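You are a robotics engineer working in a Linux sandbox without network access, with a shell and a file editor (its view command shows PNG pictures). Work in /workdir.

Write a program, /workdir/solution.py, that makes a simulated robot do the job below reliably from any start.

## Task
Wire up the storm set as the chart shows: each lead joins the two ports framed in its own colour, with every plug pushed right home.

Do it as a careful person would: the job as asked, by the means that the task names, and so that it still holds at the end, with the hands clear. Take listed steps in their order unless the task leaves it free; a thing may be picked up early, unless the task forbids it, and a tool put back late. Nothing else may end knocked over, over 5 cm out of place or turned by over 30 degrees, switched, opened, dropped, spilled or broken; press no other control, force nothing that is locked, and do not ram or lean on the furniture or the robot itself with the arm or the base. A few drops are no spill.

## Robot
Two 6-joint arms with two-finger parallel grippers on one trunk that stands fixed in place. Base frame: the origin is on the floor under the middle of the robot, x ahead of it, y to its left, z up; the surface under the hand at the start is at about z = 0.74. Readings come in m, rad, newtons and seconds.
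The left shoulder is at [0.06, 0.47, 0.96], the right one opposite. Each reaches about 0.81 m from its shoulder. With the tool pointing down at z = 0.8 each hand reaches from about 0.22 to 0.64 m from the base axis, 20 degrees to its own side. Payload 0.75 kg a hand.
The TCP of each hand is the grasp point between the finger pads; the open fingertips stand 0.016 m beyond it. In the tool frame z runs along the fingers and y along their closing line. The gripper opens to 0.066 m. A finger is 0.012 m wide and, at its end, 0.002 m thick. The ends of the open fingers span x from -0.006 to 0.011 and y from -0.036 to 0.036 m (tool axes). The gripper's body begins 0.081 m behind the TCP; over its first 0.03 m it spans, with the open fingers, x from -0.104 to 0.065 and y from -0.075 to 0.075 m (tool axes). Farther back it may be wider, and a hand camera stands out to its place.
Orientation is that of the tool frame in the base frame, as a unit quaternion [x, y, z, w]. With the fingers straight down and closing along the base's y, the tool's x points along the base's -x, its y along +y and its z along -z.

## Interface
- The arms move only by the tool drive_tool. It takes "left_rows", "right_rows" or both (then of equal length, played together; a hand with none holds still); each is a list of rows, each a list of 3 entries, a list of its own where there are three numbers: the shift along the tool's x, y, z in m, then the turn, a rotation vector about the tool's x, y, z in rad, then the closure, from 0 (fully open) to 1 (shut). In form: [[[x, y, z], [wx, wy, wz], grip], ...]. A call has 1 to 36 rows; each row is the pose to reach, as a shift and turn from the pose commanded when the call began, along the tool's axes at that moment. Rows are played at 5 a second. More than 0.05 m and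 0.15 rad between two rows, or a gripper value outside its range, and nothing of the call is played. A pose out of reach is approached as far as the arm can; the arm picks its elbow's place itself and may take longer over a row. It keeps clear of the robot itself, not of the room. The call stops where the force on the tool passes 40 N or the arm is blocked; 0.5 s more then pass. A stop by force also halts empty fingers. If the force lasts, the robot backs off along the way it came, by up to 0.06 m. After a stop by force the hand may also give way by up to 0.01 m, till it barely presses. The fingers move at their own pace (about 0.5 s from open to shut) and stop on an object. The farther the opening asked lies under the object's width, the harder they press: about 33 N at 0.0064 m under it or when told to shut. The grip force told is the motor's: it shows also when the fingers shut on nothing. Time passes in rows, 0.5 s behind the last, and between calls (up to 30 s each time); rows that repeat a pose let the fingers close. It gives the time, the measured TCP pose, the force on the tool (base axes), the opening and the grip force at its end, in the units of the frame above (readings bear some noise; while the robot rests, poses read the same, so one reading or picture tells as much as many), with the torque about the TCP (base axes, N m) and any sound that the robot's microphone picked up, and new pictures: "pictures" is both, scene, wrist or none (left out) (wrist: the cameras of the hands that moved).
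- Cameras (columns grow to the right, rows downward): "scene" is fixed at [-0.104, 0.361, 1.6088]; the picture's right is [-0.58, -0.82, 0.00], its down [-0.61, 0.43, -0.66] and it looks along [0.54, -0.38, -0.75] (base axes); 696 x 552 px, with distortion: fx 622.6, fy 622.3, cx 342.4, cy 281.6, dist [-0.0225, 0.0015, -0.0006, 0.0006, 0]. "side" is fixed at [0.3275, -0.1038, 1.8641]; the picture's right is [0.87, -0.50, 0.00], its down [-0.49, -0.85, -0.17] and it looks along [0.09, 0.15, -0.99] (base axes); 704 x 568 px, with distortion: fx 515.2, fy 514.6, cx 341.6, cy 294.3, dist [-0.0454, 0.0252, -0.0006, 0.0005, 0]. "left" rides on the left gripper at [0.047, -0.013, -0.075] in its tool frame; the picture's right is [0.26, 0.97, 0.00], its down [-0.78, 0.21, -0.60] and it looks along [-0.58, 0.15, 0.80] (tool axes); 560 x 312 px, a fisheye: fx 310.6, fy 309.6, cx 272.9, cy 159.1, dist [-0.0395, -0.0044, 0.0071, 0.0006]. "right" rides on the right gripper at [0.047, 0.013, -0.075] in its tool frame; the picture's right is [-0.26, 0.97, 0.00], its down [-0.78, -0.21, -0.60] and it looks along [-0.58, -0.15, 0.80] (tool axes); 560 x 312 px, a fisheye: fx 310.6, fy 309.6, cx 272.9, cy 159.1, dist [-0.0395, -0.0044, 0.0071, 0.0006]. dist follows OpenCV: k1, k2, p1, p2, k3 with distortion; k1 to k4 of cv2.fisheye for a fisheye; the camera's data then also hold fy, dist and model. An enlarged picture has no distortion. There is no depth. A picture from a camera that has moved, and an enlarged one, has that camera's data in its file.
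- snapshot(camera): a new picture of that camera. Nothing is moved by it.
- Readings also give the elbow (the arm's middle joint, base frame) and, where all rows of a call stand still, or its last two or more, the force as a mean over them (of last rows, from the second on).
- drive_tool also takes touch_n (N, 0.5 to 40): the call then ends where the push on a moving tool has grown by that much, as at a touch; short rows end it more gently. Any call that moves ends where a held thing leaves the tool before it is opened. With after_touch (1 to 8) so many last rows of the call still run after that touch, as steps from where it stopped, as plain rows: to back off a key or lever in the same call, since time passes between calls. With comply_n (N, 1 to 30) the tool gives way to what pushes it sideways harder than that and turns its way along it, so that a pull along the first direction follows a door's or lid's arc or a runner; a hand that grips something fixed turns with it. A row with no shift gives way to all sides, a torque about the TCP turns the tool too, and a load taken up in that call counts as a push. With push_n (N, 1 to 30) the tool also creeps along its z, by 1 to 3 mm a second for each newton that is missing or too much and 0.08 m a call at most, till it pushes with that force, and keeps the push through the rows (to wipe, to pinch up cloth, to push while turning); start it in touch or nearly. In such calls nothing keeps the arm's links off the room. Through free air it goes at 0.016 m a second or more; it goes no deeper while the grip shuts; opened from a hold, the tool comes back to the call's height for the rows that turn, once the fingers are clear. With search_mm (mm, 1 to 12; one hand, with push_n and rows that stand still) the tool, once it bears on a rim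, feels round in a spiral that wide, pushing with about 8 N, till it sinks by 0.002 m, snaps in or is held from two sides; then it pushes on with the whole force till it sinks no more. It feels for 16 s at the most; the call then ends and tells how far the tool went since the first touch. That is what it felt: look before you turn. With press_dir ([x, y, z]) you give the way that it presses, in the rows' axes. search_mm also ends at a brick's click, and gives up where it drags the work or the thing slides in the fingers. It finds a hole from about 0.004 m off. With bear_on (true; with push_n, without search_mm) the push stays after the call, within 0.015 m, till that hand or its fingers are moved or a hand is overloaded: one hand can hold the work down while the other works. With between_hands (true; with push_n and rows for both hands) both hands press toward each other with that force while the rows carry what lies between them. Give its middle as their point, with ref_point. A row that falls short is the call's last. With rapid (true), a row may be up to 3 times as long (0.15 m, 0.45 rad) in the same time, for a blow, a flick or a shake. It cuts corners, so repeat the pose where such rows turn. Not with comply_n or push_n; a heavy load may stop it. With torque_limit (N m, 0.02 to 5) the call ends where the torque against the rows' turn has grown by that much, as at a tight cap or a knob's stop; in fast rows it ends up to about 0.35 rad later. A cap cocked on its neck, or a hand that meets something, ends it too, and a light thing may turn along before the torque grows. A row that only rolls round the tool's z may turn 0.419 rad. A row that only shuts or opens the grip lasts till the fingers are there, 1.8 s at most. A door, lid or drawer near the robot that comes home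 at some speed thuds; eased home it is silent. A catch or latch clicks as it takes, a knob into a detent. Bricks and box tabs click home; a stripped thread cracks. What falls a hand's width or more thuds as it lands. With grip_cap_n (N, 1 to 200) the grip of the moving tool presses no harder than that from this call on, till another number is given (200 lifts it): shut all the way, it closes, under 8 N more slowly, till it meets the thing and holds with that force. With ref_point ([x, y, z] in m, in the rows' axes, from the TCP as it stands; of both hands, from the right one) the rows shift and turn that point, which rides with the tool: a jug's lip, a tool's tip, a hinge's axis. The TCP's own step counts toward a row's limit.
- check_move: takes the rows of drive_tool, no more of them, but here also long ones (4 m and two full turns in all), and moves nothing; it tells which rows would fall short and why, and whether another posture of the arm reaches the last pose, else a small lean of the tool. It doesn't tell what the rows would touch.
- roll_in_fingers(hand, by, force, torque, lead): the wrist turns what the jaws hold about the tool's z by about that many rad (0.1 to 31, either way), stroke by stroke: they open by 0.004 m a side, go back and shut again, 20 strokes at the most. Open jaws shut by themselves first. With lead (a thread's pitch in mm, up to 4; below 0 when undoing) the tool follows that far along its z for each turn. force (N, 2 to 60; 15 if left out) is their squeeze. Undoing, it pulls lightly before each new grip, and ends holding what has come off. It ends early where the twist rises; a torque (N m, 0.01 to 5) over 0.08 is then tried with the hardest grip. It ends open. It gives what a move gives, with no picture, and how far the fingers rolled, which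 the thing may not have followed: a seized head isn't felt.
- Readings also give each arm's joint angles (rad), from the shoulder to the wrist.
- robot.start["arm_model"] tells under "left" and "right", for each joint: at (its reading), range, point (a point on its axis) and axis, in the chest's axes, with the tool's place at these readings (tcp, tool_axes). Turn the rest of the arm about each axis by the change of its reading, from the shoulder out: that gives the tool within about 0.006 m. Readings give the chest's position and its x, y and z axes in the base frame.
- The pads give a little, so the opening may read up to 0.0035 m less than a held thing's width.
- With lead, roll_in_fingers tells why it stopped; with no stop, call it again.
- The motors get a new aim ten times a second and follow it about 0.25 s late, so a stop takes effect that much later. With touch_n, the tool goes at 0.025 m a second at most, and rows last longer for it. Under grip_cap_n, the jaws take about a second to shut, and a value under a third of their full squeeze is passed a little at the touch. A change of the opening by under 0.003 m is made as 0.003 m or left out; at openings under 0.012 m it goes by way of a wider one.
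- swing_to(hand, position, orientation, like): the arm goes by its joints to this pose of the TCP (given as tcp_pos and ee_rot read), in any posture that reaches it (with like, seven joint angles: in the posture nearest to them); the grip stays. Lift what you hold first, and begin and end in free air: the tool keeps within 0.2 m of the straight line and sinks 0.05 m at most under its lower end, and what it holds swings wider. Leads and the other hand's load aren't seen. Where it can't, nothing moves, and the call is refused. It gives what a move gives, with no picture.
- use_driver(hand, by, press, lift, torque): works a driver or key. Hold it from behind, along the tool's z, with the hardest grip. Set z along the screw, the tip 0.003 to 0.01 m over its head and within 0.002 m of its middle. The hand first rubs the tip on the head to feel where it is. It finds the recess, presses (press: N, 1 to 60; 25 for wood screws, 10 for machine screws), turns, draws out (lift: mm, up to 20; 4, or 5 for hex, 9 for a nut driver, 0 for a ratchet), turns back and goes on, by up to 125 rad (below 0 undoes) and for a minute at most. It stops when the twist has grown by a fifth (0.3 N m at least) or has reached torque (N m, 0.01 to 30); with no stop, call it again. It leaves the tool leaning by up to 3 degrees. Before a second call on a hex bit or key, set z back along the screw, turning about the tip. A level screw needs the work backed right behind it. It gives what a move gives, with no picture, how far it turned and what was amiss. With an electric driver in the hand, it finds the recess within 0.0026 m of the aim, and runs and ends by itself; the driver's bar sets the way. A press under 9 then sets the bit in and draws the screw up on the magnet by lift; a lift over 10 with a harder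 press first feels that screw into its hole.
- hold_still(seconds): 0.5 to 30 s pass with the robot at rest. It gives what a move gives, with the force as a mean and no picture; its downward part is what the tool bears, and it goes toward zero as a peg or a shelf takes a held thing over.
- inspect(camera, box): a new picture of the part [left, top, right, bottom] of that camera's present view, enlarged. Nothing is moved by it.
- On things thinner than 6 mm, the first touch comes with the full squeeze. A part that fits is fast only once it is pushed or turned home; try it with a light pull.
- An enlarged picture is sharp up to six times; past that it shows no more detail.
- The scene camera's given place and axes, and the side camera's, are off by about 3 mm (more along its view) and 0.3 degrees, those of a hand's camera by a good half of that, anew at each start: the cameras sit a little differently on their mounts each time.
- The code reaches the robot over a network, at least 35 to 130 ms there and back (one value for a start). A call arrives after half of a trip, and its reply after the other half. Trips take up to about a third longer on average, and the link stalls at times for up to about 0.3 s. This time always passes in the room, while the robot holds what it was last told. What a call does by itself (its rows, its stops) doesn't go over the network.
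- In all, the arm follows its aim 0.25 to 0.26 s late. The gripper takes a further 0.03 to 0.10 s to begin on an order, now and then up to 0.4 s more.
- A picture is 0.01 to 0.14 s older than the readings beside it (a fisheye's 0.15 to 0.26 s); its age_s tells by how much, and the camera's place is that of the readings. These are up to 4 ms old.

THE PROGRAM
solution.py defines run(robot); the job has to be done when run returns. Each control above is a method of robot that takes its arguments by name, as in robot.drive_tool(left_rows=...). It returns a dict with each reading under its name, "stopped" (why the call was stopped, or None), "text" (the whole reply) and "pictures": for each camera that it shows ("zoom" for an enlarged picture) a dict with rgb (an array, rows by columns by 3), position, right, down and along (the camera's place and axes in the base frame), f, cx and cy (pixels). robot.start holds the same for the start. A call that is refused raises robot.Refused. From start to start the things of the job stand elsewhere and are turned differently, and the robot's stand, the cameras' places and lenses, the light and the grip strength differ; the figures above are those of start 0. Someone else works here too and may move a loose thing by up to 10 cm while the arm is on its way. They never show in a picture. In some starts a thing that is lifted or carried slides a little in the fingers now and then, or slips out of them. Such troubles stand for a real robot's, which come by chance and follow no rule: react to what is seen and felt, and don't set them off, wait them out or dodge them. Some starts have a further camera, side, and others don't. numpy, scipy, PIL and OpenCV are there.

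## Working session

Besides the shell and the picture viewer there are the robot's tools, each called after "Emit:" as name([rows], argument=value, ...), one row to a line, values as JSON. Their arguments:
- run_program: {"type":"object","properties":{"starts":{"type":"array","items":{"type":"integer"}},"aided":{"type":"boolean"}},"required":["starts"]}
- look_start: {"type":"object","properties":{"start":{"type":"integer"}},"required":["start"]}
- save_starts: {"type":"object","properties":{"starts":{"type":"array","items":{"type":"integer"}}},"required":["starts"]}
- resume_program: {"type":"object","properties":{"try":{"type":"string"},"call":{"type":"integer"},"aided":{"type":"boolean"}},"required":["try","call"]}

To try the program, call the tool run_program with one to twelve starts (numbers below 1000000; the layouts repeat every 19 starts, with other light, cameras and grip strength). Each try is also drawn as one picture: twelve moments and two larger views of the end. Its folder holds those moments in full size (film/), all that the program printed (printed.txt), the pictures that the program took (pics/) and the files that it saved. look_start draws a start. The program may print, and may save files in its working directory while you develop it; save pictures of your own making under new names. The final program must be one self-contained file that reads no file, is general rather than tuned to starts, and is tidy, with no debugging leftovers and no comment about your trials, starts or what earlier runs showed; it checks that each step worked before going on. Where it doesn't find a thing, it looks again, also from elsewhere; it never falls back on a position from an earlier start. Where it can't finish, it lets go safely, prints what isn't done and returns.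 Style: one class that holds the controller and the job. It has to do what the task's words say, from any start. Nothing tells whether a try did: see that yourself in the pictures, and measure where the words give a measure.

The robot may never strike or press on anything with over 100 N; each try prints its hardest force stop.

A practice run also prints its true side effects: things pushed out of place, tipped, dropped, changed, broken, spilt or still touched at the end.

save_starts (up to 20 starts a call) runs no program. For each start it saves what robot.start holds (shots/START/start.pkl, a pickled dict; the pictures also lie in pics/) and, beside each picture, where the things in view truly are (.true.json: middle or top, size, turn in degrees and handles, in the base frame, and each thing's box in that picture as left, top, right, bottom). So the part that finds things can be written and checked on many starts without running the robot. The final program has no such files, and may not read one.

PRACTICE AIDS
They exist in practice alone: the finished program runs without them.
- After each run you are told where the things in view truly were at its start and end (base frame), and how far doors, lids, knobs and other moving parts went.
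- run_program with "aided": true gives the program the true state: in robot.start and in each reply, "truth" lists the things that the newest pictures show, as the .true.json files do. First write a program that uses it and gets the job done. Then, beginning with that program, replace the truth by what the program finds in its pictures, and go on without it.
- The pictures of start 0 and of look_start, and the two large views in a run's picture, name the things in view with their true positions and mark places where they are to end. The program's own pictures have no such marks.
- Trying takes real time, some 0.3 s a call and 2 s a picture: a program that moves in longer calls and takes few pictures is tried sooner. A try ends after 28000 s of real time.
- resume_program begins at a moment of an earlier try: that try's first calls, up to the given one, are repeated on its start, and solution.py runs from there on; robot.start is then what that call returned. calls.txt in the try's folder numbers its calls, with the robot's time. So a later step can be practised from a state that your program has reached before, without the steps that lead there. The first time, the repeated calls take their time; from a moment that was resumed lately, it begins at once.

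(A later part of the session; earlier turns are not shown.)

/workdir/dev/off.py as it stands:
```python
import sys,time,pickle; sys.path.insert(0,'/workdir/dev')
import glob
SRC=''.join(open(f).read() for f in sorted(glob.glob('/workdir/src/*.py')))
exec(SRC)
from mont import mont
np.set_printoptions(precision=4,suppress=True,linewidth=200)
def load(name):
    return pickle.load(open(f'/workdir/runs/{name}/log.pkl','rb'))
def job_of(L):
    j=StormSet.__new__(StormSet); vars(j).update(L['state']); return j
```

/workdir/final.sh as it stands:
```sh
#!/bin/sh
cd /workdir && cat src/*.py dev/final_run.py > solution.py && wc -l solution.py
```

```bash
cd /workdir; cat src/e_survey.py
```

```text
    # ------------------------------------------------------------ looking

    def place_camera(self, hand, q, errors):
        """Where a hand's camera is when its arm's joints read q."""
        p, R = forward(SIDES[hand], q + errors[:6])
        mount_p, mount_R = self.arms[hand].mount
        return moved(p + R @ mount_p, R @ mount_R, errors[6:])

    def look(self, hand, target=None, radius=None):
        """An enlarged picture from a hand's camera: of all between the fingers, or round a target."""
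        arm = self.arms[hand]
        height, width = arm.lens["rgb"].shape[:2]
        centre, half = np.array([arm.lens["cx"], arm.lens["cy"]]), height // 2 - 2
        if target is not None:
            p, R = self.place_camera(hand, self.joints(hand) - arm.errors[:6], arm.errors)
            sight = (target - p) @ R
            aside = max(length(sight[:2]), 1e-9)
            centre = centre + arm.lens["f"] * np.arctan2(aside, sight[2]) * sight[:2] / aside
            half = int(np.clip(arm.lens["f"] * np.arctan2(radius, length(sight)), 40, half))
        left, top = np.clip(centre - half, 0, [width - 2 * half, height - 2 * half]).astype(int).tolist()
        picture = self.robot.inspect(camera=hand, box=[left, top, left + 2 * half, top + 2 * half])["pictures"]["zoom"]
        p, R = camera_pose(picture)
        axes = R @ arm.mount[1].T
        view = Record(hand=hand, rgb=picture["rgb"], f=picture["f"], c=np.array([picture["cx"], picture["cy"]]),
                      q=inverse(arm.side, p - axes @ arm.mount[0], axes), opening=self.grip_width(hand))
        return self.placed(view)

    def placed(self, view):
        view.p, view.R = self.place_camera(view.hand, view.q, self.arms[view.hand].errors)
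        return view

    def overhead(self, hand, y):
        """The pose from which a hand sees the table round y, from its front edge to the devices."""
        x = max(self.row.p[0] - 0.2, STAND_FRONT + 0.075)
        tilt = np.arctan2(self.row.p[0] - 0.06 - x, 0.27) - np.radians(36)
        return np.array([x, SIDES[hand] * max(SIDES[hand] * y - 0.035, 0.01), self.table + 0.2]), hand_axes(0, tilt)

    def parked(self, hand):
        return self.overhead(hand, 0.46 * SIDES[hand])

    def sweep(self, shift=0.0):
        """Pictures of the whole table."""
        views = []
        for left, right in ((0.07, -0.49), (0.21, -0.35), (0.35, -0.21), (0.49, -0.07)):
            self.arms["left"].opening = self.arms["right"].opening = FULL_OPENING
            self.travel({"left": self.overhead("left", left + shift), "right": self.overhead("right", right - shift)})
            views += [self.look(hand) for hand in SIDES]
        return views

    # ------------------------------------------------------------ finding the ports

    def note_frames(self, view):
        for frame in find_frames(view):
            if self.row and abs(self.distance_to_row(frame.p)) > 0.06:
                continue
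            port = next((port for port in self.ports
                         if port.colour == frame.colour and abs(port.p[1] - frame.p[1]) < 0.045), None)
            if port is None:
                port = Record(colour=frame.colour, p=frame.p, R=np.eye(3), kind=None, face=None, filled=False,
                              short=0.0, pushes=0)
                self.ports.append(port)
            self.sightings.append(Record(view=view, port=port, corners=frame.corners))

    def calibrate_mounts(self, views):
        """Find how each camera sits on its hand from the fingers, which stay dark in all its pictures."""
        for hand, arm in self.arms.items():
            own = [view for view in views if view.hand == hand]
            brightest = np.max([colour_strength(view.rgb, "white") for view in own], axis=0)
            darkness = -blur(np.sqrt(np.minimum(brightest, np.median(brightest))), 0.8)
            fit = fit_outline(own[0], darkness, finger_outline(own[0], arm.mount), np.zeros(6), np.zeros(6),
                              [0.002] * 3 + [0.003] * 3, [20, 10, 4, 2])
            if fit and fit.share > 0.7:
                arm.mount_error = fit.x

    def calibrate(self):
        """Find the errors of the joints' readings and of the cameras' mounts together with the ports' places.

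        All frames lie in one upright plane at one height, and must look so from every posture.
        """
        def unpack(x):
            axes = about_z(x[26])
            return {"left": x[:12], "right": x[12:24]}, Record(p=np.array([x[24], 0, x[25]]), R=axes), x[27:]

        def misses(x):
            errors, row, places = unpack(x)
            places = {id(port): place for port, place in zip(self.ports, places)}
            cameras, result = {}, [(x[:27] - expected) / spread]
            for seen in self.sightings:
                view = seen.view
                if id(view) not in cameras:
                    p, R = self.place_camera(view.hand, view.q, errors[view.hand])
                    cameras[id(view)] = Record(p=p, R=R, f=view.f, c=view.c)
                corners = (FRAME_CORNERS + places[id(seen.port)] * Y) @ row.R.T + row.p
                miss = project(cameras[id(view)], corners) - seen.corners
                result += [miss.mean(0) / (0.0025 * view.f), (miss - miss.mean(0)).ravel() / (0.2 + 0.0002 * view.f)]
            return np.concatenate(result)

        expected = np.r_[np.zeros(6), self.arms["left"].mount_error, np.zeros(6), self.arms["right"].mount_error,
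                         0, TABLE_HEIGHT + PORT_HEIGHT, 0]
        spread = np.r_[np.tile([0.02, 0.012, 0.012, 0.04, 0.04, 0.06] + [5e-5] * 3 + [0.002] * 3, 2), 100, 0.002, 0.01]
        start = np.r_[self.arms["left"].errors, self.arms["right"].errors, self.row.p[[0, 2]], 0,
                      [port.p[1] for port in self.ports]]
        fit = least_squares(misses, start, loss="soft_l1", x_scale=0.01, ftol=1e-6, max_nfev=100)
        errors, self.row, places = unpack(fit.x)
        self.table = self.row.p[2] - PORT_HEIGHT
        for hand, arm in self.arms.items():
            arm.errors = errors[hand]
        for port, place in zip(self.ports, places):
            port.p, port.R = self.row.p + place * self.row.R[:, 1], self.row.R

    def find_row(self):
        """Look ahead from well back until some frames show where the devices stand."""
        for y, height, tilt in ((0.17, 0.17, 15), (0.3, 0.15, 25), (0.12, 0.2, 0), (0.24, 0.13, 32)):
            for hand, side in SIDES.items():
                self.swing(hand, np.array([0.28, y * side, TABLE_HEIGHT + height]), hand_axes(0, np.radians(tilt)))
            self.play({hand: [arm.command] for hand, arm in self.arms.items()})
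            for hand in SIDES:
                self.note_frames(self.look(hand))
            if len(self.ports) >= 2:
                face = np.median([port.p[0] for port in self.ports])
                self.row = Record(p=np.array([face, 0, TABLE_HEIGHT + PORT_HEIGHT]), R=np.eye(3))
                return
        raise RuntimeError("no ports were found")

    def look_along_row(self, stations):
        """Look at the row from closer by; each station is a place along it and a heading."""
        for y, yaw in stations:
            self.travel({hand: (np.array([self.row.p[0] - 0.13, y * side, self.table + 0.12]),
                                hand_axes(np.radians(yaw) * side, np.radians(15))) for hand, side in SIDES.items()})
            for hand in SIDES:
                self.note_frames(self.look(hand))
        self.calibrate()

    def study_ports(self):
        """Look at each port from where its plug will come, to learn its kind and how its face looks."""
        visits = {hand: [] for hand in SIDES}
        for port in sorted(self.ports, key=lambda port: -port.p[1]):
            if port.face is None:
                poses = [(hand, port.p - 0.075 * X + 0.025 * Z, hand_axes(0, np.radians(tilt), np.radians(roll)))
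                         for tilt, roll in ((40, 0), (35, 20), (35, -20), (10, 0)) for hand in SIDES]
                hand, *pose = min(poses, key=lambda pose: round(self.strain(*pose), 1))
                visits[hand].append((port, pose))
        close_ups = []
        while any(visits.values()):
            now = {hand: queue.pop(0) for hand, queue in visits.items() if queue}
            self.travel({hand: now[hand][1] if hand in now else self.parked(hand) for hand in SIDES})
            for hand, (port, _) in now.items():
                close_ups.append((port, self.look(hand, port.p, 0.048)))
                self.note_frames(close_ups[-1][1])
        self.calibrate()
        for port, view in close_ups:
            for frame in find_frames(self.placed(view)):
                if frame.colour == port.colour and length(frame.p - port.p) < 0.005:
                    port.kind, port.face = port_kind(view, frame), learn_face(view, frame)

    def missing_colours(self, ports):
        return [colour for colour in COLOURS if sum(port.colour == colour for port in ports) != 2]

    def find_ports(self):
        """Find all ports and calibrate the arms on them; returns pictures of the table taken on the way."""
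        self.find_row()
        views = self.sweep()
        self.calibrate_mounts(views)
        for view in views:
            self.note_frames(view)
        self.look_along_row([(0.36, -40), (0.2, 45)])
        for stations in ([(0.14, -35), (0.26, 0), (0.42, 0)], [(0.2, -20), (0.34, 20)], []):
            self.study_ports()
            self.ports = [port for port in self.ports if port.face is not None]
            self.sightings = [seen for seen in self.sightings if seen.port.face is not None]
            if not stations or not self.missing_colours(self.ports):
                break
            self.look_along_row(stations)
        if not self.ports:
            raise RuntimeError("no port could be made out from close by")
        return [self.placed(view) for view in views]

    # ------------------------------------------------------------ finding the plugs

    def start_map(self, views):
        x, y = np.meshgrid(np.arange(0.15, self.row.p[0] + 0.1, MAP_PITCH), np.arange(-0.7, 0.7, MAP_PITCH),
                           indexing="ij")
        self.grid = np.stack([x, y, 0 * x + self.table + BODY_HALF["round"][2]], -1)
        self.labels = np.full(x.shape, UNSEEN)
        for view in views:
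            self.map_table(view)

    def table_in(self, view):
        arm = self.arms[view.hand]
        labels = label_table(view, self.grid, finger_mask(view, moved(*arm.mount, arm.errors[6:])))
        return np.where(self.distance_to_devices(self.grid) < 0, OTHER, labels)

    def map_table(self, view):
        """Bring the map and the list of loose plugs up to date; returns the plugs that the picture shows."""
        labels = self.table_in(view)
        self.labels = np.where(labels == UNSEEN, self.labels, labels)
        for plug in self.plugs:
            plug.lost |= labels[map_cells(self.grid, plug.p)] == BARE
        shown = []
        for seen in find_plugs(view, self.grid, labels):
            if all(distance_to_segment(self.seated(port).p, view.p, seen.p) > 0.02
                   for port in self.ports if port.filled and port.colour == seen.colour):
                shown.append(self.note_plug(seen, shown))
        return shown

    def note_plug(self, seen, taken=()):
        """Enter a sighting in the list of loose plugs. Of a lead's two ends, the flatter one is its flat plug."""
        kinds = sorted(port.kind for port in self.open_ports(seen.colour))
        ends = self.loose_ends(seen.colour)
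        matches = [end for end in ends if not any(end is other for other in taken)
                   and (length(end.p - seen.p) < 0.12 or end.lost and len(ends) == len(kinds))]
        plug = min(matches, key=lambda end: length(end.p - seen.p), default=None)
        if plug is None:
            if len(ends) == len(kinds):
                return None
            plug = altered(seen, kind=kinds[0 if seen.flatness > 0 else -1], anchored=False, tries=0, failures=0)
            ends.append(plug)
            self.plugs.append(plug)
        plug.p, plug.R, plug.lost, plug.flatness = seen.p, seen.R, False, max(plug.flatness, seen.flatness)
        if len(ends) == 2:
            self.spans.setdefault(plug.colour, length(ends[0].p - ends[1].p))
            for end, kind in zip(sorted(ends, key=lambda end: -end.flatness), kinds):
                end.kind = kind
        return plug

    def open_ports(self, colour):
        return [port for port in self.ports if port.colour == colour and not port.filled]

    def loose_ends(self, colour):
        return [plug for plug in self.plugs if plug.colour == colour]

    def located(self):
        return [plug for plug in self.plugs if not plug.lost]

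    def go_over(self, place):
        """Bring the nearer hand to where it sees a place from above, unless it is about there; returns that hand."""
        hand = "left" if place[1] > 0 else "right"
        position, axes = self.overhead(hand, place[1])
        if not any(self.is_at(hand, position + aside * Y, axes) for aside in np.linspace(-0.04, 0.04, 17)):
            self.arms[hand].opening = FULL_OPENING
            self.bring(hand, position, axes)
        return hand
```

```bash
cd /workdir; cat src/f_planning.py
```

```text
    # ------------------------------------------------------------ how the leads lie

    def seated(self, port, depth=None, roll=0.0):
        """A plug whose tip is `depth` inside a port: right home, unless told otherwise."""
        short = 0 if depth is None else TIP_LENGTH[port.kind] - depth
        return Record(colour=port.colour, kind=port.kind, R=port.R @ about_x(roll), anchored=True,
                      p=behind(port, BODY_HALF[port.kind][0] + short))

    def far_end(self, plug):
        """The other end of a loose plug's lead; if that hasn't been seen yet, where it is likely to be."""
        ends = self.plugs + [self.seated(port) for port in self.ports if port.filled]
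        likely = altered(plug, p=behind(plug, 0.3), R=plug.R @ about_z(np.pi), kind=None)
        return next((end for end in ends if end.colour == plug.colour and end is not plug), likely)

    def port_for(self, plug):
        """The port for a plug; two alike ends go to their ports without crossing."""
        ports = [port for port in self.open_ports(plug.colour) if port.kind == plug.kind]
        return max(ports, key=lambda port: port.p[1] * (plug.p[1] - self.far_end(plug).p[1]))

    def cord_length(self, colour):
        """A length that a lead's cord has at least, between the boots."""
        places = [port.p[1] for port in self.ports if port.colour == colour]
        return max(self.spans.get(colour, 0) - 2 * BOOT_END, np.ptp(places) + 0.02)

    def slack(self, plug, place):
        """How much cord is to spare with a plug at another place; below zero, it pulls at the far end."""
        span = length(behind(place, BOOT_END) - behind(self.far_end(plug), BOOT_END))
        return self.cord_length(plug.colour) - span

    def crowds(self, plug, place, other):
        """Whether a plug, put at a place, would hem another one in or may lay its cord on it."""
        far_end = self.far_end(plug)
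        near, far = behind(place, STIFF_END), behind(far_end, STIFF_END if far_end.anchored else BOOT_END)
        spare = max(self.slack(plug, place), 0)
        points = np.array([other.p, behind(other, 0.03)])
        in_loop = length(points - near) + length(points - far) < length(near - far) + spare + 0.012
        stirred = far_end.anchored | (length(points - near) < 0.14 + spare / 2)
        beside = place.anchored and self.distance_to_row(other.p) < 0.085 and abs(other.p[1] - place.p[1]) < 0.085
        return beside or (in_loop & stirred).any()

    def crowded(self, plug, place):
        return [other for other in self.located() if other.colour != plug.colour and self.crowds(plug, place, other)]

    def share_of(self, labels, plug, points):
        return np.isin(self.labels[map_cells(self.grid, plug.p + points @ plug.R.T)], labels).mean()

    def foreign_share(self, plug, points):
        return self.share_of([index for index, colour in enumerate(COLOURS) if colour != plug.colour], plug, points)

    def cord_beside(self, plug):
        """Whether another lead's cord lies where the jaws would close on a plug."""
        width = BODY_HALF[plug.kind][1]
        jaw = patch(-0.012, 0.012, width, width + JAW_ROOM / 2 + 0.003)
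        return max(self.foreign_share(plug, jaw * [1, side, 1]) for side in (-1, 1)) > 0.12

    def covered(self, plug):
        """Whether another cord lies over a plug or cuts across the first stretch of its cord."""
        if self.foreign_share(plug, patch(-0.02, 0.012, -0.0045, 0.005)) > 0.08:
            return True
        _, pieces = cv2.connectedComponents((self.labels == COLOURS.index(plug.colour)).astype(np.uint8))
        piece = pieces[map_cells(self.grid, plug.p + patch(-0.012, 0.012, -0.004, 0.004) @ plug.R.T)].max()
        cut = length((self.grid[pieces == piece] - plug.p)[:, :2]).max() < 0.045
        return cut and self.foreign_share(plug, patch(-0.055, -0.02, -0.018, 0.018)) > 0.05

    def clutter(self, spot):
        """How unfit a spot on the table is for a plug."""
        own = [BARE, COLOURS.index(spot.colour)]
        under, around = patch(-0.02, 0.026, -0.015, 0.016), patch(-0.036, 0.04, -0.03, 0.031)
        return (12 * (1 - self.share_of(own, spot, under)) + 2 * (1 - self.share_of(own, spot, around))
                + 6 * self.share_of([OTHER], spot, around))

    # ------------------------------------------------------------ planning

    def grasp(self, hand, plug, tilt, roll=0.0, backwards=False, lift=0.0, by_neck=False):
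        """A grasp with the fingertips as low as the table lets them: across a plug's middle, or just behind its body.

        Only the thin neck can be held by fingers that are rolled far over, as they must be close to the devices.
        """
        half, level = BODY_HALF[plug.kind], about_z(heading(plug.R))
        width, rolled = NECK_WIDTH if by_neck else 2 * half[1], level @ about_x(roll)
        axes = rolled @ hand_axes(np.pi * backwards, tilt)
        tips = finger_edges(width)[:, 1:3].reshape(-1, 3) @ axes.T
        height = 0.0015 * (1 - abs(np.sin(roll)) * (not by_neck)) + lift
        rise = (height - half[2] - tips[:, 2].min()) / rolled[2, 2]
        position = plug.p + rolled @ [0.001 - tips.mean(0) @ level[:, 0], 0, rise]
        lookout = drawn_back(position, axes, LOOK_BACK)
        if by_neck:
            points = (hand_points(width) @ axes.T + position - plug.p) @ level
            position = position - level[:, 0] * (points[points[:, 2] < half[2] + 0.002, 0].max() + half[0] + 0.003)
        return Record(hand=hand, style=(tilt, roll, backwards, lift, by_neck), roll=roll, by_neck=by_neck,
                      pose=(position, axes), lookout=lookout, opening=width + JAW_ROOM + 0.005 * abs(np.sin(roll)),
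                      grip=Record(p=axes.T @ (plug.p - position), R=axes.T @ (level if by_neck else rolled)))

    def pose_cost(self, hand, pose, opening, plug):
        """How awkward it is for a hand to come to a pose at a plug, and to leave it."""
        poses = [drawn_back(*pose, way) for way in (0, LOOK_BACK / 2, LOOK_BACK)]
        strain = max(self.strain(hand, *pose) for pose in poses[::2])
        if strain == np.inf:
            return np.inf
        room = min(self.clearance(*pose, opening, plug) for pose in poses)
        return strain + 2 * max(0, 1 - room / 0.01) ** 2 + (np.inf if room < -0.002 else 0)

    def way_in(self, hand, port, grip):
        """The cost of the easiest way to bring a gripped plug into a port, and the plug's roll on it."""
        ways = [(np.inf, 0.0)]
        for roll in np.radians([0, -15, 15, -30, 30] if port.kind == "round" else [0]):
            home, start = (self.seated(port, depth, roll) for depth in (None, -0.04))
            pose = hand_pose(home.p, home.R, grip)
            strain = max(self.strain(hand, *pose), self.strain(hand, *hand_pose(start.p + 0.02 * Z, start.R, grip)))
            room = self.clearance(*pose, 2 * BODY_HALF[port.kind][1] + JAW_ROOM, home)
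            if room > 0.001:
                ways.append((strain + 0.7 * abs(roll) + max(0, 1 - room / 0.006), roll))
        return min(ways)

    def direct_grasps(self, plug, port, rolls=(0, -8, 8, -15, 15, -22, 22)):
        """The grasps with which a plug can go straight on into its port, best first."""
        grasps = []
        for hand, tilt, roll in product(SIDES, np.radians(PLUGGING_TILTS), np.radians(rolls)):
            grasp = self.grasp(hand, plug, tilt, roll)
            grasp.cost = (self.pose_cost(hand, grasp.pose, grasp.opening, plug) + 3 * roll ** 2
                          + 2 * abs(tilt - np.radians(PLUGGING_TILTS[0])))
            if grasp.cost < np.inf:
                cost, roll = self.way_in(hand, port, grasp.grip)
                home = self.seated(port, roll=roll)
                grasp.cost += cost + 0.3 * self.twist(hand, grasp.pose, hand_pose(home.p, home.R, grasp.grip))
                grasps.append(grasp)
        return sorted((grasp for grasp in grasps if grasp.cost < 2.2), key=lambda grasp: grasp.cost)

    def fetching_grasps(self, plug, lift=0.0):
        """All grasps with which a plug, or a stretch of cord, can be taken from where it lies, best first."""
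        grasps, parts = [], [plug.kind]
        if plug.kind != "cord" and self.foreign_share(plug, patch(-0.036, -0.015, -0.012, 0.013)) < 0.05:
            parts.append("neck")
        for part in parts:
            rolls = np.radians(range(-ROLL_LIMITS[part], ROLL_LIMITS[part] + 1, 6))
            for hand, tilt, roll, backwards in product(SIDES, np.radians([0, -15, 15, 30]), rolls, (False, True)):
                grasp = self.grasp(hand, plug, tilt, roll, backwards, lift * (abs(roll) < 0.25), part == "neck")
                grasp.cost = (self.pose_cost(hand, grasp.pose, grasp.opening, plug) + 0.3 * abs(tilt) + 0.1 * backwards
                              + (0.4 + roll ** 2 if grasp.by_neck else 3 * roll ** 2))
                if (grasp.cost < np.inf and self.strain(hand, *grasp.lookout) < np.inf
                        and self.clearance(*grasp.lookout, 2 * BODY_HALF[plug.kind][1] + JAW_ROOM, plug) > 0.003):
                    grasps.append(grasp)
        return sorted(grasps, key=lambda grasp: grasp.cost)

    def release_pose(self, hand, spot):
        """The pose for letting go of the held plug. A flat one that is held on edge is tipped so that it falls flat."""
        load = self.arms[hand].load
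        if not load.on_edge:
            return hand_pose(spot.p + 0.0015 * Z, spot.R, load.grip)
        return hand_pose(spot.p + 0.018 * Z, spot.R @ about_x(0.85 * (-1) ** (load.plug.tries // 2)), load.grip)

    def free_spot(self, hand, make_way_for=None):
        """Where to lay the held plug: on bare table, within its cord's reach, and well placed to be plugged in."""
        plug, here = self.arms[hand].load.plug, self.held_plug(hand)
        port, anchored = self.port_for(plug), self.far_end(plug).anchored
        spots = []
        for back, aside, yaw in product(np.arange(0.09, 0.23, 0.012), np.arange(-0.12, 0.121, 0.02),
                                        np.radians(range(-75, 76, 15))):
            spot = altered(plug, R=about_z(heading(here.R) + yaw),
                           p=np.array([self.row.p[0] - back, here.p[1] + aside, self.grid[0, 0, 2]]))
            pull = max(0, 0.012 - self.slack(plug, spot))
            if not anchored or pull <= max(0, 0.012 - self.slack(plug, plug)):
                spot.cost = 4 * length(spot.p - here.p) + 0.5 * abs(yaw) + 10 * pull + self.clutter(spot)
                spots.append(spot)
        best = Record(cost=np.inf)
        for spot in sorted(spots, key=lambda spot: spot.cost):
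            if spot.cost > best.cost:
                break
            pose = self.release_pose(hand, spot)
            spot.cost += self.pose_cost(hand, pose, 0.03, plug) + 0.5 * len(self.crowded(plug, spot))
            if make_way_for:
                spot.cost += 2 * self.crowds(make_way_for, self.seated(self.port_for(make_way_for)), spot)
            if spot.cost < best.cost:
                spot.cost += min([grasp.cost for grasp in self.direct_grasps(spot, port, rolls=[0])] + [4])
                spot.cost += 0.3 * self.twist(hand, self.pose(hand), pose)
                best = min(best, spot, key=lambda spot: spot.cost)
        if best.cost == np.inf:
            raise RuntimeError(f"there is no room to lay the {plug.colour} plug down")
        return best

    def cord_points(self, colour):
        """The points of the map that a lead's cord runs through, less stray specks."""
        _, pieces, sizes, _ = cv2.connectedComponentsWithStats(lead_mask(self.labels, colour))
        return self.grid[(self.labels == COLOURS.index(colour)) & (sizes[pieces, cv2.CC_STAT_AREA] > 100)]

    def cord_stretches(self, plug):
        """Stretches of a plug's cord, not far from it, that lie clear enough to be gripped."""
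        points, stretches = self.cord_points(plug.colour), []
        for point in points[abs(length(points - plug.p) - 0.08) < 0.04]:
            if all(length(point - stretch.p) > 0.015 for stretch in stretches):
                near = points[length(points - point) < 0.012]
                _, spread, axes = np.linalg.svd(near - near.mean(0), full_matrices=False)
                stretch = Record(colour=plug.colour, kind="cord", p=near.mean(0) - 0.005 * Z,
                                 R=about_z(heading(axes.T)))
                if (len(near) > 25 and spread[1] < 0.4 * spread[0]
                        and self.foreign_share(stretch, patch(-0.012, 0.012, -0.014, 0.015)) < 0.03):
                    stretches.append(stretch)
        return stretches

    def plan_drag(self, plug):
        """A grasp on a plug's cord, and a shift of it that trails the plug to a better place.

        The cord is stiff, so the plug may also just go along with the shift; either way it is to end clear of the row.
        """
        far_end, plans = self.far_end(plug), []
        for stretch in self.cord_stretches(plug):
            leash, rest = length(plug.p - stretch.p), length(far_end.p - stretch.p)
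            for grasp, angle, way in product(self.fetching_grasps(stretch)[:1], np.radians(range(0, 360, 20)),
                                             (0.05, 0.07, 0.09)):
                shift = way * about_z(angle)[:, 0]
                end = stretch.p + shift
                axes = about_z(heading((plug.p - end)[:, None]))
                spot = altered(plug, p=end + leash * axes[:, 0], R=axes)
                taut = length(far_end.p - end) > max(rest, self.cord_length(plug.colour) - leash)
                if length(plug.p - end) > leash + 0.025 and not (taut and far_end.anchored):
                    pose = grasp.pose[0] + shift, grasp.pose[1]
                    cost = (grasp.cost + self.pose_cost(grasp.hand, pose, grasp.opening, plug) + 5 * leash + taut
                            + self.clutter(spot) + self.clutter(altered(stretch, p=end)) / 2
                            + 30 * max(0, 0.1 - self.distance_to_row(np.array([spot.p, plug.p + shift])).min()))
                    plans.append(Record(cost=cost, stretch=stretch, grasp=grasp, shift=shift, spot=spot))
        return min((plan for plan in plans if plan.cost < np.inf), key=lambda plan: plan.cost, default=None)
```

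```bash
cd /workdir; cat src/g_handling.py src/h_job.py dev/final_run.py
```

```text
    # ------------------------------------------------------------ handling a plug

    def look_closely(self, hand, plug):
        """A plug as it lies before the open fingers: level as a rule, else tipped in some way."""
        view, yaws = self.look(hand, plug.p, 0.04), np.outer([-0.15, 0.15], np.eye(6)[5])
        seen = fit_plug(view, plug, [0.006, 0.006, 0.003, 0.06, 0.08, 0.15], 0.006, yaws)
        if quality(seen) < 0.65:
            tipped = [altered(plug, R=plug.R @ about_y(pitch) @ about_x(roll))
                      for pitch in (0, -0.3, 0.3) for roll in np.radians([0, -45, 45, 90])]
            seen = max([seen] + [fit_plug(view, guess, [0.008] * 3 + [0.15] * 3, 0.012, yaws) for guess in tipped],
                       key=quality)
        if seen is None or not -0.009 < seen.p[2] - plug.p[2] < 0.025:
            raise RuntimeError(f"the {plug.colour} plug is not where it was seen")
        return seen

    def look_at_cord(self, hand, stretch):
        """A stretch of cord as it lies before the open fingers. From afar, one that arches up is seen out of place."""
        labels = self.table_in(self.look(hand, stretch.p, 0.05))
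        along, across, _ = ((self.grid[labels == COLOURS.index(stretch.colour)] - stretch.p) @ stretch.R).T
        across = across[(abs(along) < 0.006) & (abs(across) < 0.03)]
        if len(across) < 8:
            raise RuntimeError(f"the {stretch.colour} cord is not where it was seen")
        nearest = across[abs(across - min(across, key=abs)) < 0.008]
        return altered(stretch, p=stretch.p + nearest.mean() * stretch.R[:, 1])

    def aim_anew(self, grasp, seen, plug):
        """The same kind of grasp on a thing as it has been seen from close by, if there is still room for it."""
        grasp = self.grasp(grasp.hand, seen, *grasp.style)
        if self.clearance(*grasp.pose, grasp.opening, plug) < -0.005 or self.strain(grasp.hand, *grasp.pose) == np.inf:
            raise RuntimeError(f"the {plug.colour} lead has moved out of reach")
        return grasp

    def close_on(self, grasp):
        """Go in to a grasp and shut the fingers. Rolled ones narrow first, to keep the lower one off the table."""
        hand = grasp.hand
        self.arms[hand].opening = grasp.opening
        self.move(hand, *drawn_back(*grasp.pose, LOOK_BACK / 2), pace=0.012, hold=int(grasp.by_neck))
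        if abs(grasp.roll) > 0.3:
            self.move(hand, *drawn_back(*grasp.pose, 0.006 * abs(grasp.roll)), pace=0.008, hold=1)
            self.set_fingers(hand, grasp.opening - 0.005)
        self.move(hand, *grasp.pose, pace=0.008, hold=1)
        self.set_fingers(hand, 0)

    def take(self, plug, grasp):
        """Look at a plug from close by, grip it and check that it is between the fingers."""
        hand, arm = grasp.hand, self.arms[grasp.hand]
        arm.opening = max(grasp.opening, 2 * BODY_HALF[plug.kind][1] + JAW_ROOM)
        self.bring(hand, *grasp.lookout)
        grasp = self.aim_anew(grasp, self.look_closely(hand, plug), plug)
        self.close_on(grasp)
        arm.load = Record(plug=plug, grip=grasp.grip, by_neck=grasp.by_neck, on_edge=False, seen=False, given_up=False)
        self.check_load(hand)

    def check_load(self, hand):
        load = self.arms[hand].load
        if self.grip_width(hand) < (0.0005 if load.by_neck else 0.009):
            self.arms[hand].load = None
            raise RuntimeError(f"the {load.plug.colour} plug is not between the fingers")

    def extra_width(self, hand):
        """How much farther apart the fingers are than on the sides of the plug that they hold."""
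        return self.grip_width(hand) + PAD_GIVE - 2 * BODY_HALF[self.arms[hand].load.plug.kind][1]

    def by_corners(self, hand):
        """Whether a round plug is held across its body's corners, which does no harm as it goes in at any roll."""
        return self.arms[hand].load.plug.kind == "round" and 0.0008 < self.extra_width(hand) < CORNER_EXTRA + 0.0004

    def lift(self, hand):
        """Lift the gripped plug; tells whether it lies between the fingers fit to go in, with nothing else."""
        load, pose = self.arms[hand].load, self.pose(hand)
        self.move(hand, *drawn_back(*pose, LOOK_BACK), pace=0.012, hold=2)
        self.check_load(hand)
        extra = 0 if self.by_corners(hand) else self.extra_width(hand)
        if extra > 0.002 and self.foreign_share(load.plug, patch(-0.015, 0.015, -0.021, 0.022)) > 0.03:
            self.move(hand, pose[0] + 0.002 * Z, pose[1], pace=0.01, hold=1)
            self.let_go(hand)
            raise RuntimeError(f"a cord was caught with the {load.plug.colour} plug")
        load.on_edge = extra < -0.0025 and not load.by_neck
        return abs(extra) < 0.0012

    def held_plug(self, hand):
        load, (p, R) = self.arms[hand].load, self.pose(hand)
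        return altered(load.plug, p=p + R @ load.grip.p, R=R @ load.grip.R)

    def measure_grip(self, hand, view):
        """See how the plug lies between the fingers."""
        load, (p, R) = self.arms[hand].load, self.pose(hand)
        squared = R @ about_y(np.arctan2(-load.grip.R[2, 0], load.grip.R[0, 0]))
        squared = squared @ about_x(np.pi * (load.grip.R[1, 1] < 0))
        expected = altered(load.plug, p=p + R @ (load.grip.p * [1, 0, 1]), R=squared)
        trials = [[along, 0, 0, 0, pitch, 0] for along in (-0.005, 0, 0.005) for pitch in np.arange(-0.45, 0.46, 0.15)]
        seen = max((fit_plug(view, expected, [0.005, 0.0005, 0.005, 0.02, 0.3, 0.012], 0.004, trials, True, roll)
                    for roll in np.radians(range(-40, 46, 10) if self.by_corners(hand) else [0])), key=quality)
        if seen:
            load.grip, load.seen = Record(p=R.T @ (seen.p - p), R=R.T @ seen.R), True

    def let_go(self, hand):
        """Take all force off what is held, open the fingers a little and draw back from it."""
        arm = self.arms[hand]
        pose = self.pose(hand)
        self.move(hand, *pose, force=np.zeros(3))
        self.set_fingers(hand, min(max(self.grip_width(hand), NECK_WIDTH) + JAW_ROOM, FULL_OPENING))
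        arm.load = None
        self.move(hand, *drawn_back(*pose, LOOK_BACK), pace=0.012, hold=2)

    def lay_down(self, hand, make_way_for=None):
        plug, spot = self.arms[hand].load.plug, self.free_spot(hand, make_way_for)
        position, axes = self.release_pose(hand, spot)
        self.bring(hand, position + 0.03 * Z, axes)
        self.check_load(hand)
        self.move(hand, position, axes, pace=0.01, hold=1)
        self.let_go(hand)
        self.note_move(plug, spot)

    def note_move(self, plug, place):
        """Enter where a plug now is, and reckon where its cord has drawn a loose far end."""
        far_end, pull = self.far_end(plug), -self.slack(plug, place)
        if pull > 0 and not far_end.anchored:
            way = (place.p - far_end.p) * [1, 1, 0]
            far_end.p = far_end.p + way * pull / length(way)
        plug.p, plug.R = place.p, place.R

    def drag(self, plug, plan):
        """Draw a plug out by its cord, from under another cord or from where it can't be taken."""
        hand = plan.grasp.hand
        self.arms[hand].opening = plan.grasp.opening
        self.bring(hand, *plan.grasp.lookout)
        grasp = self.aim_anew(plan.grasp, self.look_at_cord(hand, plan.stretch), plan.stretch)
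        self.close_on(grasp)
        position, axes = grasp.pose
        self.move(hand, position + 0.01 * Z, axes, pace=0.01)
        if self.grip_width(hand) < 0.001:
            raise RuntimeError(f"the {plug.colour} cord is not between the fingers")
        self.move(hand, position + 0.01 * Z + plan.shift, axes, pace=0.012)
        self.move(hand, position + 0.003 * Z + plan.shift, axes, pace=0.01)
        self.let_go(hand)
        plug.p, plug.R = plan.spot.p, plan.spot.R

    # ------------------------------------------------------------ plugging in

    def tip_in(self, hand, port):
        """Where the held plug's tip is, along the port's axes."""
        plug = self.held_plug(hand)
        return (behind(plug, -BODY_HALF[plug.kind][0] - TIP_LENGTH[plug.kind]) - port.p) @ port.R

    def steer(self, hand, port, depth, roll, aside=np.zeros(3), **how):
        aim = self.seated(port, depth, roll)
        self.move(hand, *hand_pose(aim.p + port.R @ aside, aim.R, self.arms[hand].load.grip), **how)
        self.check_load(hand)

    def sight(self, hand, port):
        """Measure the held plug and its port in one picture; returns the port as seen from here."""
        view = self.look(hand, (self.held_plug(hand).p + port.p) / 2, 0.045)
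        self.measure_grip(hand, view)
        return track_port(view, port)

    def push_home(self, hand, port, roll, aside=np.zeros(3)):
        """Push harder and harder until the plug snaps in, then up to its stop, which may well block the arm.

        Tells whether it snapped. On the hole's rim it gives up early.
        """
        def push_on(way, force):
            depth = max(self.tip_in(hand, port)[0], 0.001) + way
            self.steer(hand, port, depth, roll, aside, hold=1, force=force * port.R[:, 0])
            return -port.R[:, 0] @ self.reading[hand + "_contact_force"]

        def snapped():
            return self.sounds.count("snap") > snaps

        snaps = self.sounds.count("snap")
        try:
            for force in np.arange(0, 18, 2.5):
                push = push_on(0.003, force)
                if snapped():
                    push_on(0.002, force)
                    break
                if push > 30 or (force > 0 and self.tip_in(hand, port)[0] < 0.0015):
                    break
        except RuntimeError:
            if not snapped():
                raise
        return snapped()

    def plug_in(self, hand, port):
        """Steer the held plug into a port; tells whether it snapped in, or else still holds it clear of the port.

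        One that goes deep in and yet won't snap may have a cord over its tip, which laying it down sheds.
        """
        load = self.arms[hand].load
        _, roll = self.way_in(hand, port, load.grip)
        start = self.seated(port, -0.04, roll)
        self.bring(hand, *hand_pose(start.p + 0.02 * Z, start.R, load.grip))
        self.check_load(hand)
        seen, jammed = port, False
        for aside in 0.001 * np.array([[0, 0, 0], [0, 0, 0], [0, 0, 1], [0, 0, -1], [0, 1, 0], [0, -1, 0]]):
            self.steer(hand, seen, -0.018, roll, aside, pace=0.008, hold=2)
            seen = self.sight(hand, seen)
            if jammed or not load.seen or self.way_in(hand, port, load.grip)[0] == np.inf:
                break
            self.steer(hand, seen, -0.008, roll, aside, pace=0.006, hold=2)
            seen = self.sight(hand, seen)
            for depth in (-0.005, -0.002, 0.001):
                self.steer(hand, seen, depth, roll, aside, pace=0.004)
            if self.push_home(hand, seen, roll, aside):
                return True
            jammed = self.tip_in(hand, seen)[0] > 0.006
        self.steer(hand, seen, -0.04, roll, 0.02 * Z)
        return False

    def push_again(self, port):
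        """Grip a plug that is in its port but not right home, and push it on."""
        port.pushes += 1
        plug = self.seated(port, TIP_LENGTH[port.kind] - port.short)
        for grasp in self.direct_grasps(plug, port, rolls=(0, -15, 15))[:1]:
            self.take(plug, grasp)
            if self.push_home(grasp.hand, self.sight(grasp.hand, port), grasp.roll):
                port.short = 0.0
            self.let_go(grasp.hand)
            self.check_port(grasp.hand, port)

    def check_port(self, hand, port):
        """See how far the plug in a port is from home, or whether it has come out.

        The gap is found where the line of sight to the front of its body reaches the port's height.
        """
        view = self.look(hand, behind(port, 0.007), 0.045)
        shown = track_port(view, port)
        home, rolls = self.seated(shown), np.linspace(-0.6, 0.6, 5) if port.kind == "round" else [0]
        for shorts, yaws in (([0], [0]), ([0.002, 0.005, 0.008], [-0.2, 0, 0.2])):
            guesses = [self.seated(altered(shown, R=shown.R @ about_z(yaw)), TIP_LENGTH[port.kind] - short, roll)
                       for short, yaw, roll in product(shorts, yaws, rolls)]
            seen = max((fit_plug(view, guess, [0.001, 0.0003, 0.0003, 0.3, 0.02, 0.02], 0.001) for guess in guesses),
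                       key=quality)
            if quality(seen) > 0.6:
                break
        bare_frame = any(length(frame.p - port.p) < 0.01 for frame in find_frames(view))
        if quality(seen) > 0.6 and not bare_frame:
            sight = (behind(seen, -BODY_HALF[port.kind][0]) - view.p) @ shown.R
            mouth = (shown.p - view.p) @ shown.R
            port.short = mouth[0] - sight[0] * mouth[2] / sight[2]
        elif bare_frame or not shows_colour(view, home):
            port.filled, port.short = False, 0.0
            self.plugs.append(altered(home, p=self.grid[map_cells(self.grid, behind(home, 0.03))], lost=True, tries=0,
                                      failures=0, anchored=False, flatness=2 * (port.kind == "flat") - 1))

    # ------------------------------------------------------------ the job

    def in_the_way(self, plug):
        """The loose plugs that would be hard to get at once this one is in its port."""
        return [other for other in self.crowded(plug, self.seated(self.port_for(plug))) if other.tries < 2]

    def order(self, plug):
        """How much a plug should wait: for those that it would crowd, and for its lead's flat end, which may tip."""
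        far_end = self.far_end(plug)
        return (len(self.in_the_way(plug)) + 1.5 * (far_end.kind == "flat" and not far_end.anchored)
                + 0.6 * self.covered(plug) + 0.3 * plug.failures + (0.05 * plug.tries - 0.55) * (plug.tries > 0)
                + 2 * self.distance_to_devices(plug.p) + 2 * max(0, self.slack(plug, self.seated(self.port_for(plug)))))

    def next_plugs(self):
        """The plug that is due and the one to handle now, which is another if that has to make way for it."""
        due = min((plug for plug in self.located() if plug.tries < MOST_TRIES), key=self.order, default=None)
        return due, due and min(self.in_the_way(due), key=lambda plug: self.distance_to_devices(plug.p), default=due)

    def handle(self, plug, due):
        """Plug a plug in if it can be taken rightly for that, or else bring it to where it can."""
        port, lift = self.port_for(plug), 0.004 * self.cord_beside(plug)
        direct = self.direct_grasps(plug, port) if plug is due and not lift else []
        grasps = direct or self.fetching_grasps(plug, lift)
        plug.tries, plug.failures, self.idle_sweeps = plug.tries + 1, plug.failures + 1, 0
        if not grasps or plug.failures % 3 == 0 or ((self.covered(plug) or grasps[0].cost > 2.5) and plug.tries % 4):
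            plan = self.plan_drag(plug)
            if plan:
                self.drag(plug, plan)
                plug.failures = 0
                return
        if not grasps:
            raise RuntimeError(f"the {plug.colour} plug can't be taken where it lies")
        hand = grasps[0].hand
        self.take(plug, grasps[0])
        if self.lift(hand) and direct:
            if self.plug_in(hand, port):
                self.note_move(plug, self.seated(port))
                self.plugs, port.filled = [other for other in self.plugs if other is not plug], True
                self.let_go(hand)
                self.check_port(hand, port)
                return
        else:
            if not grasps[0].by_neck:
                self.measure_grip(hand, self.look(hand, self.held_plug(hand).p, 0.03))
            plug.failures -= 1
        self.lay_down(hand, None if plug is due else due)

    def search(self):
        """Look all over the table, from other places each time. If that doesn't help, draw a lost plug out."""
        for view in self.sweep(0.035 * ((self.idle_sweeps + 2) % 3 - 1)):
            self.map_table(view)
        self.idle_sweeps += 1
        if self.idle_sweeps >= 2 and self.next_plugs()[0] is None:
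            for plug in self.plugs:
                points = self.cord_points(plug.colour)
                if plug.tries < MOST_TRIES and len(points):
                    plug.p, plug.tries = points[length(points - self.far_end(plug).p).argmax()], plug.tries + 2
                    plan = self.plan_drag(plug)
                    if plan:
                        return self.drag(plug, plan)

    def check_ports(self):
        """Look at every plug that is held to be in its port."""
        self.sounds.clear()
        for port in sorted(self.ports, key=lambda port: port.p[1]):
            if port.filled:
                self.check_port(self.go_over(port.p), port)

    def step(self):
        """Do the next thing that is needed; tells whether there was any."""
        if "pop" in self.sounds:
            self.check_ports()
        due, plug = self.next_plugs()
        for port in self.ports:
            if port.short > HOME_WITHIN and port.pushes < (1 if due else 3):
                self.push_again(port)
                return True
        missing = len(self.located()) < sum(not port.filled for port in self.ports)
        if missing and self.idle_sweeps < (1 if due else 6):
            self.search()
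        elif due:
            shown = self.map_table(self.look(self.go_over(plug.p)))
            plug.lost = not any(plug is other for other in shown)
            due, plug = self.next_plugs()
            if plug and any(plug is other for other in shown):
                self.handle(plug, due)
        elif self.sounds:
            self.check_ports()
        else:
            return False
        return True

    def recover(self):
        """After a setback, lay down whatever is held and get the hands clear."""
        for hand, arm in self.arms.items():
            if arm.load and not arm.load.plug.anchored and not arm.load.given_up:
                arm.load.given_up = True
                p, R = self.pose(hand)
                self.move(hand, p - max(0, 0.06 - self.distance_to_devices(self.held_plug(hand).p)) * X, R, pace=0.01)
                self.check_load(hand)
                self.lay_down(hand)
            elif arm.load and not arm.load.plug.anchored:
                plug, arm.load = self.held_plug(hand), None
                p, R = self.pose(hand)
                self.move(hand, p + (self.grid[0, 0, 2] + 0.005 - plug.p[2]) * Z, R, pace=0.01, hold=1)
            if arm.opening == 0:
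                self.let_go(hand)
            elif self.pose(hand)[0][2] < self.table + 0.025:
                self.move(hand, *drawn_back(*self.pose(hand), LOOK_BACK / 2), pace=0.012)

    def attempt(self, action):
        """Carry out an action. If it fails, recover and tell that more is to do."""
        failed = False
        for task in (action, self.recover, self.recover, self.recover):
            try:
                return task() or failed
            except (RuntimeError, ValueError, cv2.error, self.robot.Refused) as setback:
                print("Setback:", setback)
                failed = True
        return True

    def wire_up(self):
        """The whole job: survey the set, work until nothing is left to do, park the hands and report."""
        for _ in range(3):
            if not self.attempt(lambda: self.start_map(self.find_ports())):
                break
        else:
            print("Not done: the ports could not be surveyed, so no lead is plugged in.")
            return
        for _ in range(200):
            if not self.attempt(self.step):
                break
        self.attempt(lambda: self.travel({hand: self.parked(hand) for hand in SIDES}))
        undone = [f"a {port.colour} plug is not home" for port in self.ports
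                  if not port.filled or port.short > HOME_WITHIN]
        undone += [f"a {colour} port was not found" for colour in self.missing_colours(self.ports)]
        print("Not done: " + "; ".join(undone) if undone else "All plugs are home.")


def run(robot):
    StormSet(robot).wire_up()
```

```bash
cd /workdir; ./final.sh; awk 'length>120' solution.py; python3 -c "import solution; print('ok')"; python3 -m pyflakes solution.py 2>/dev/null; timeout 500 python3 dev/mock.py 015_start19 2>&1 | tail -30; ls runs | tail -20
```

```text
1633 solution.py
ok
All plugs are home.
start19 cpu 19 t363 stand 0.000  yr49(l t-15 r-24 NECK)->d98 yr98(l t45 r0)IN yr41(l t0 r24)->d88 yr88(l t45 r0)IN rr181(l t45 r8)IN rr207(l t45 r0)IN wf/bf96(r t15 r0)->d126 bf30(r t15 r-30 NECK)->d198 wf126(l t45 r-8)IN bf198(l t42 r0)IN gf168(r t45 r0)IN wr41(r t0 r24 NECK)->d116 wr116(r t45 r8)IN br71(r t45 r15)IN gr153(r t45 r0)IN
020_start1028
020_start1029
020_start1030
020_start1031
020_start1032
020_start1033
020_start1034
020_start1035
022_start1003
022_start1022
022_start1027
022_start1036
022_start1037
022_start1038
022_start1039
022_start1040
022_start1041
022_start1042
022_start1043
022_start1044
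```

```bash
cd /workdir; cp solution.py solution_023.py; rm -rf src_023; cp -r src src_023
```

```text
(no output)
```

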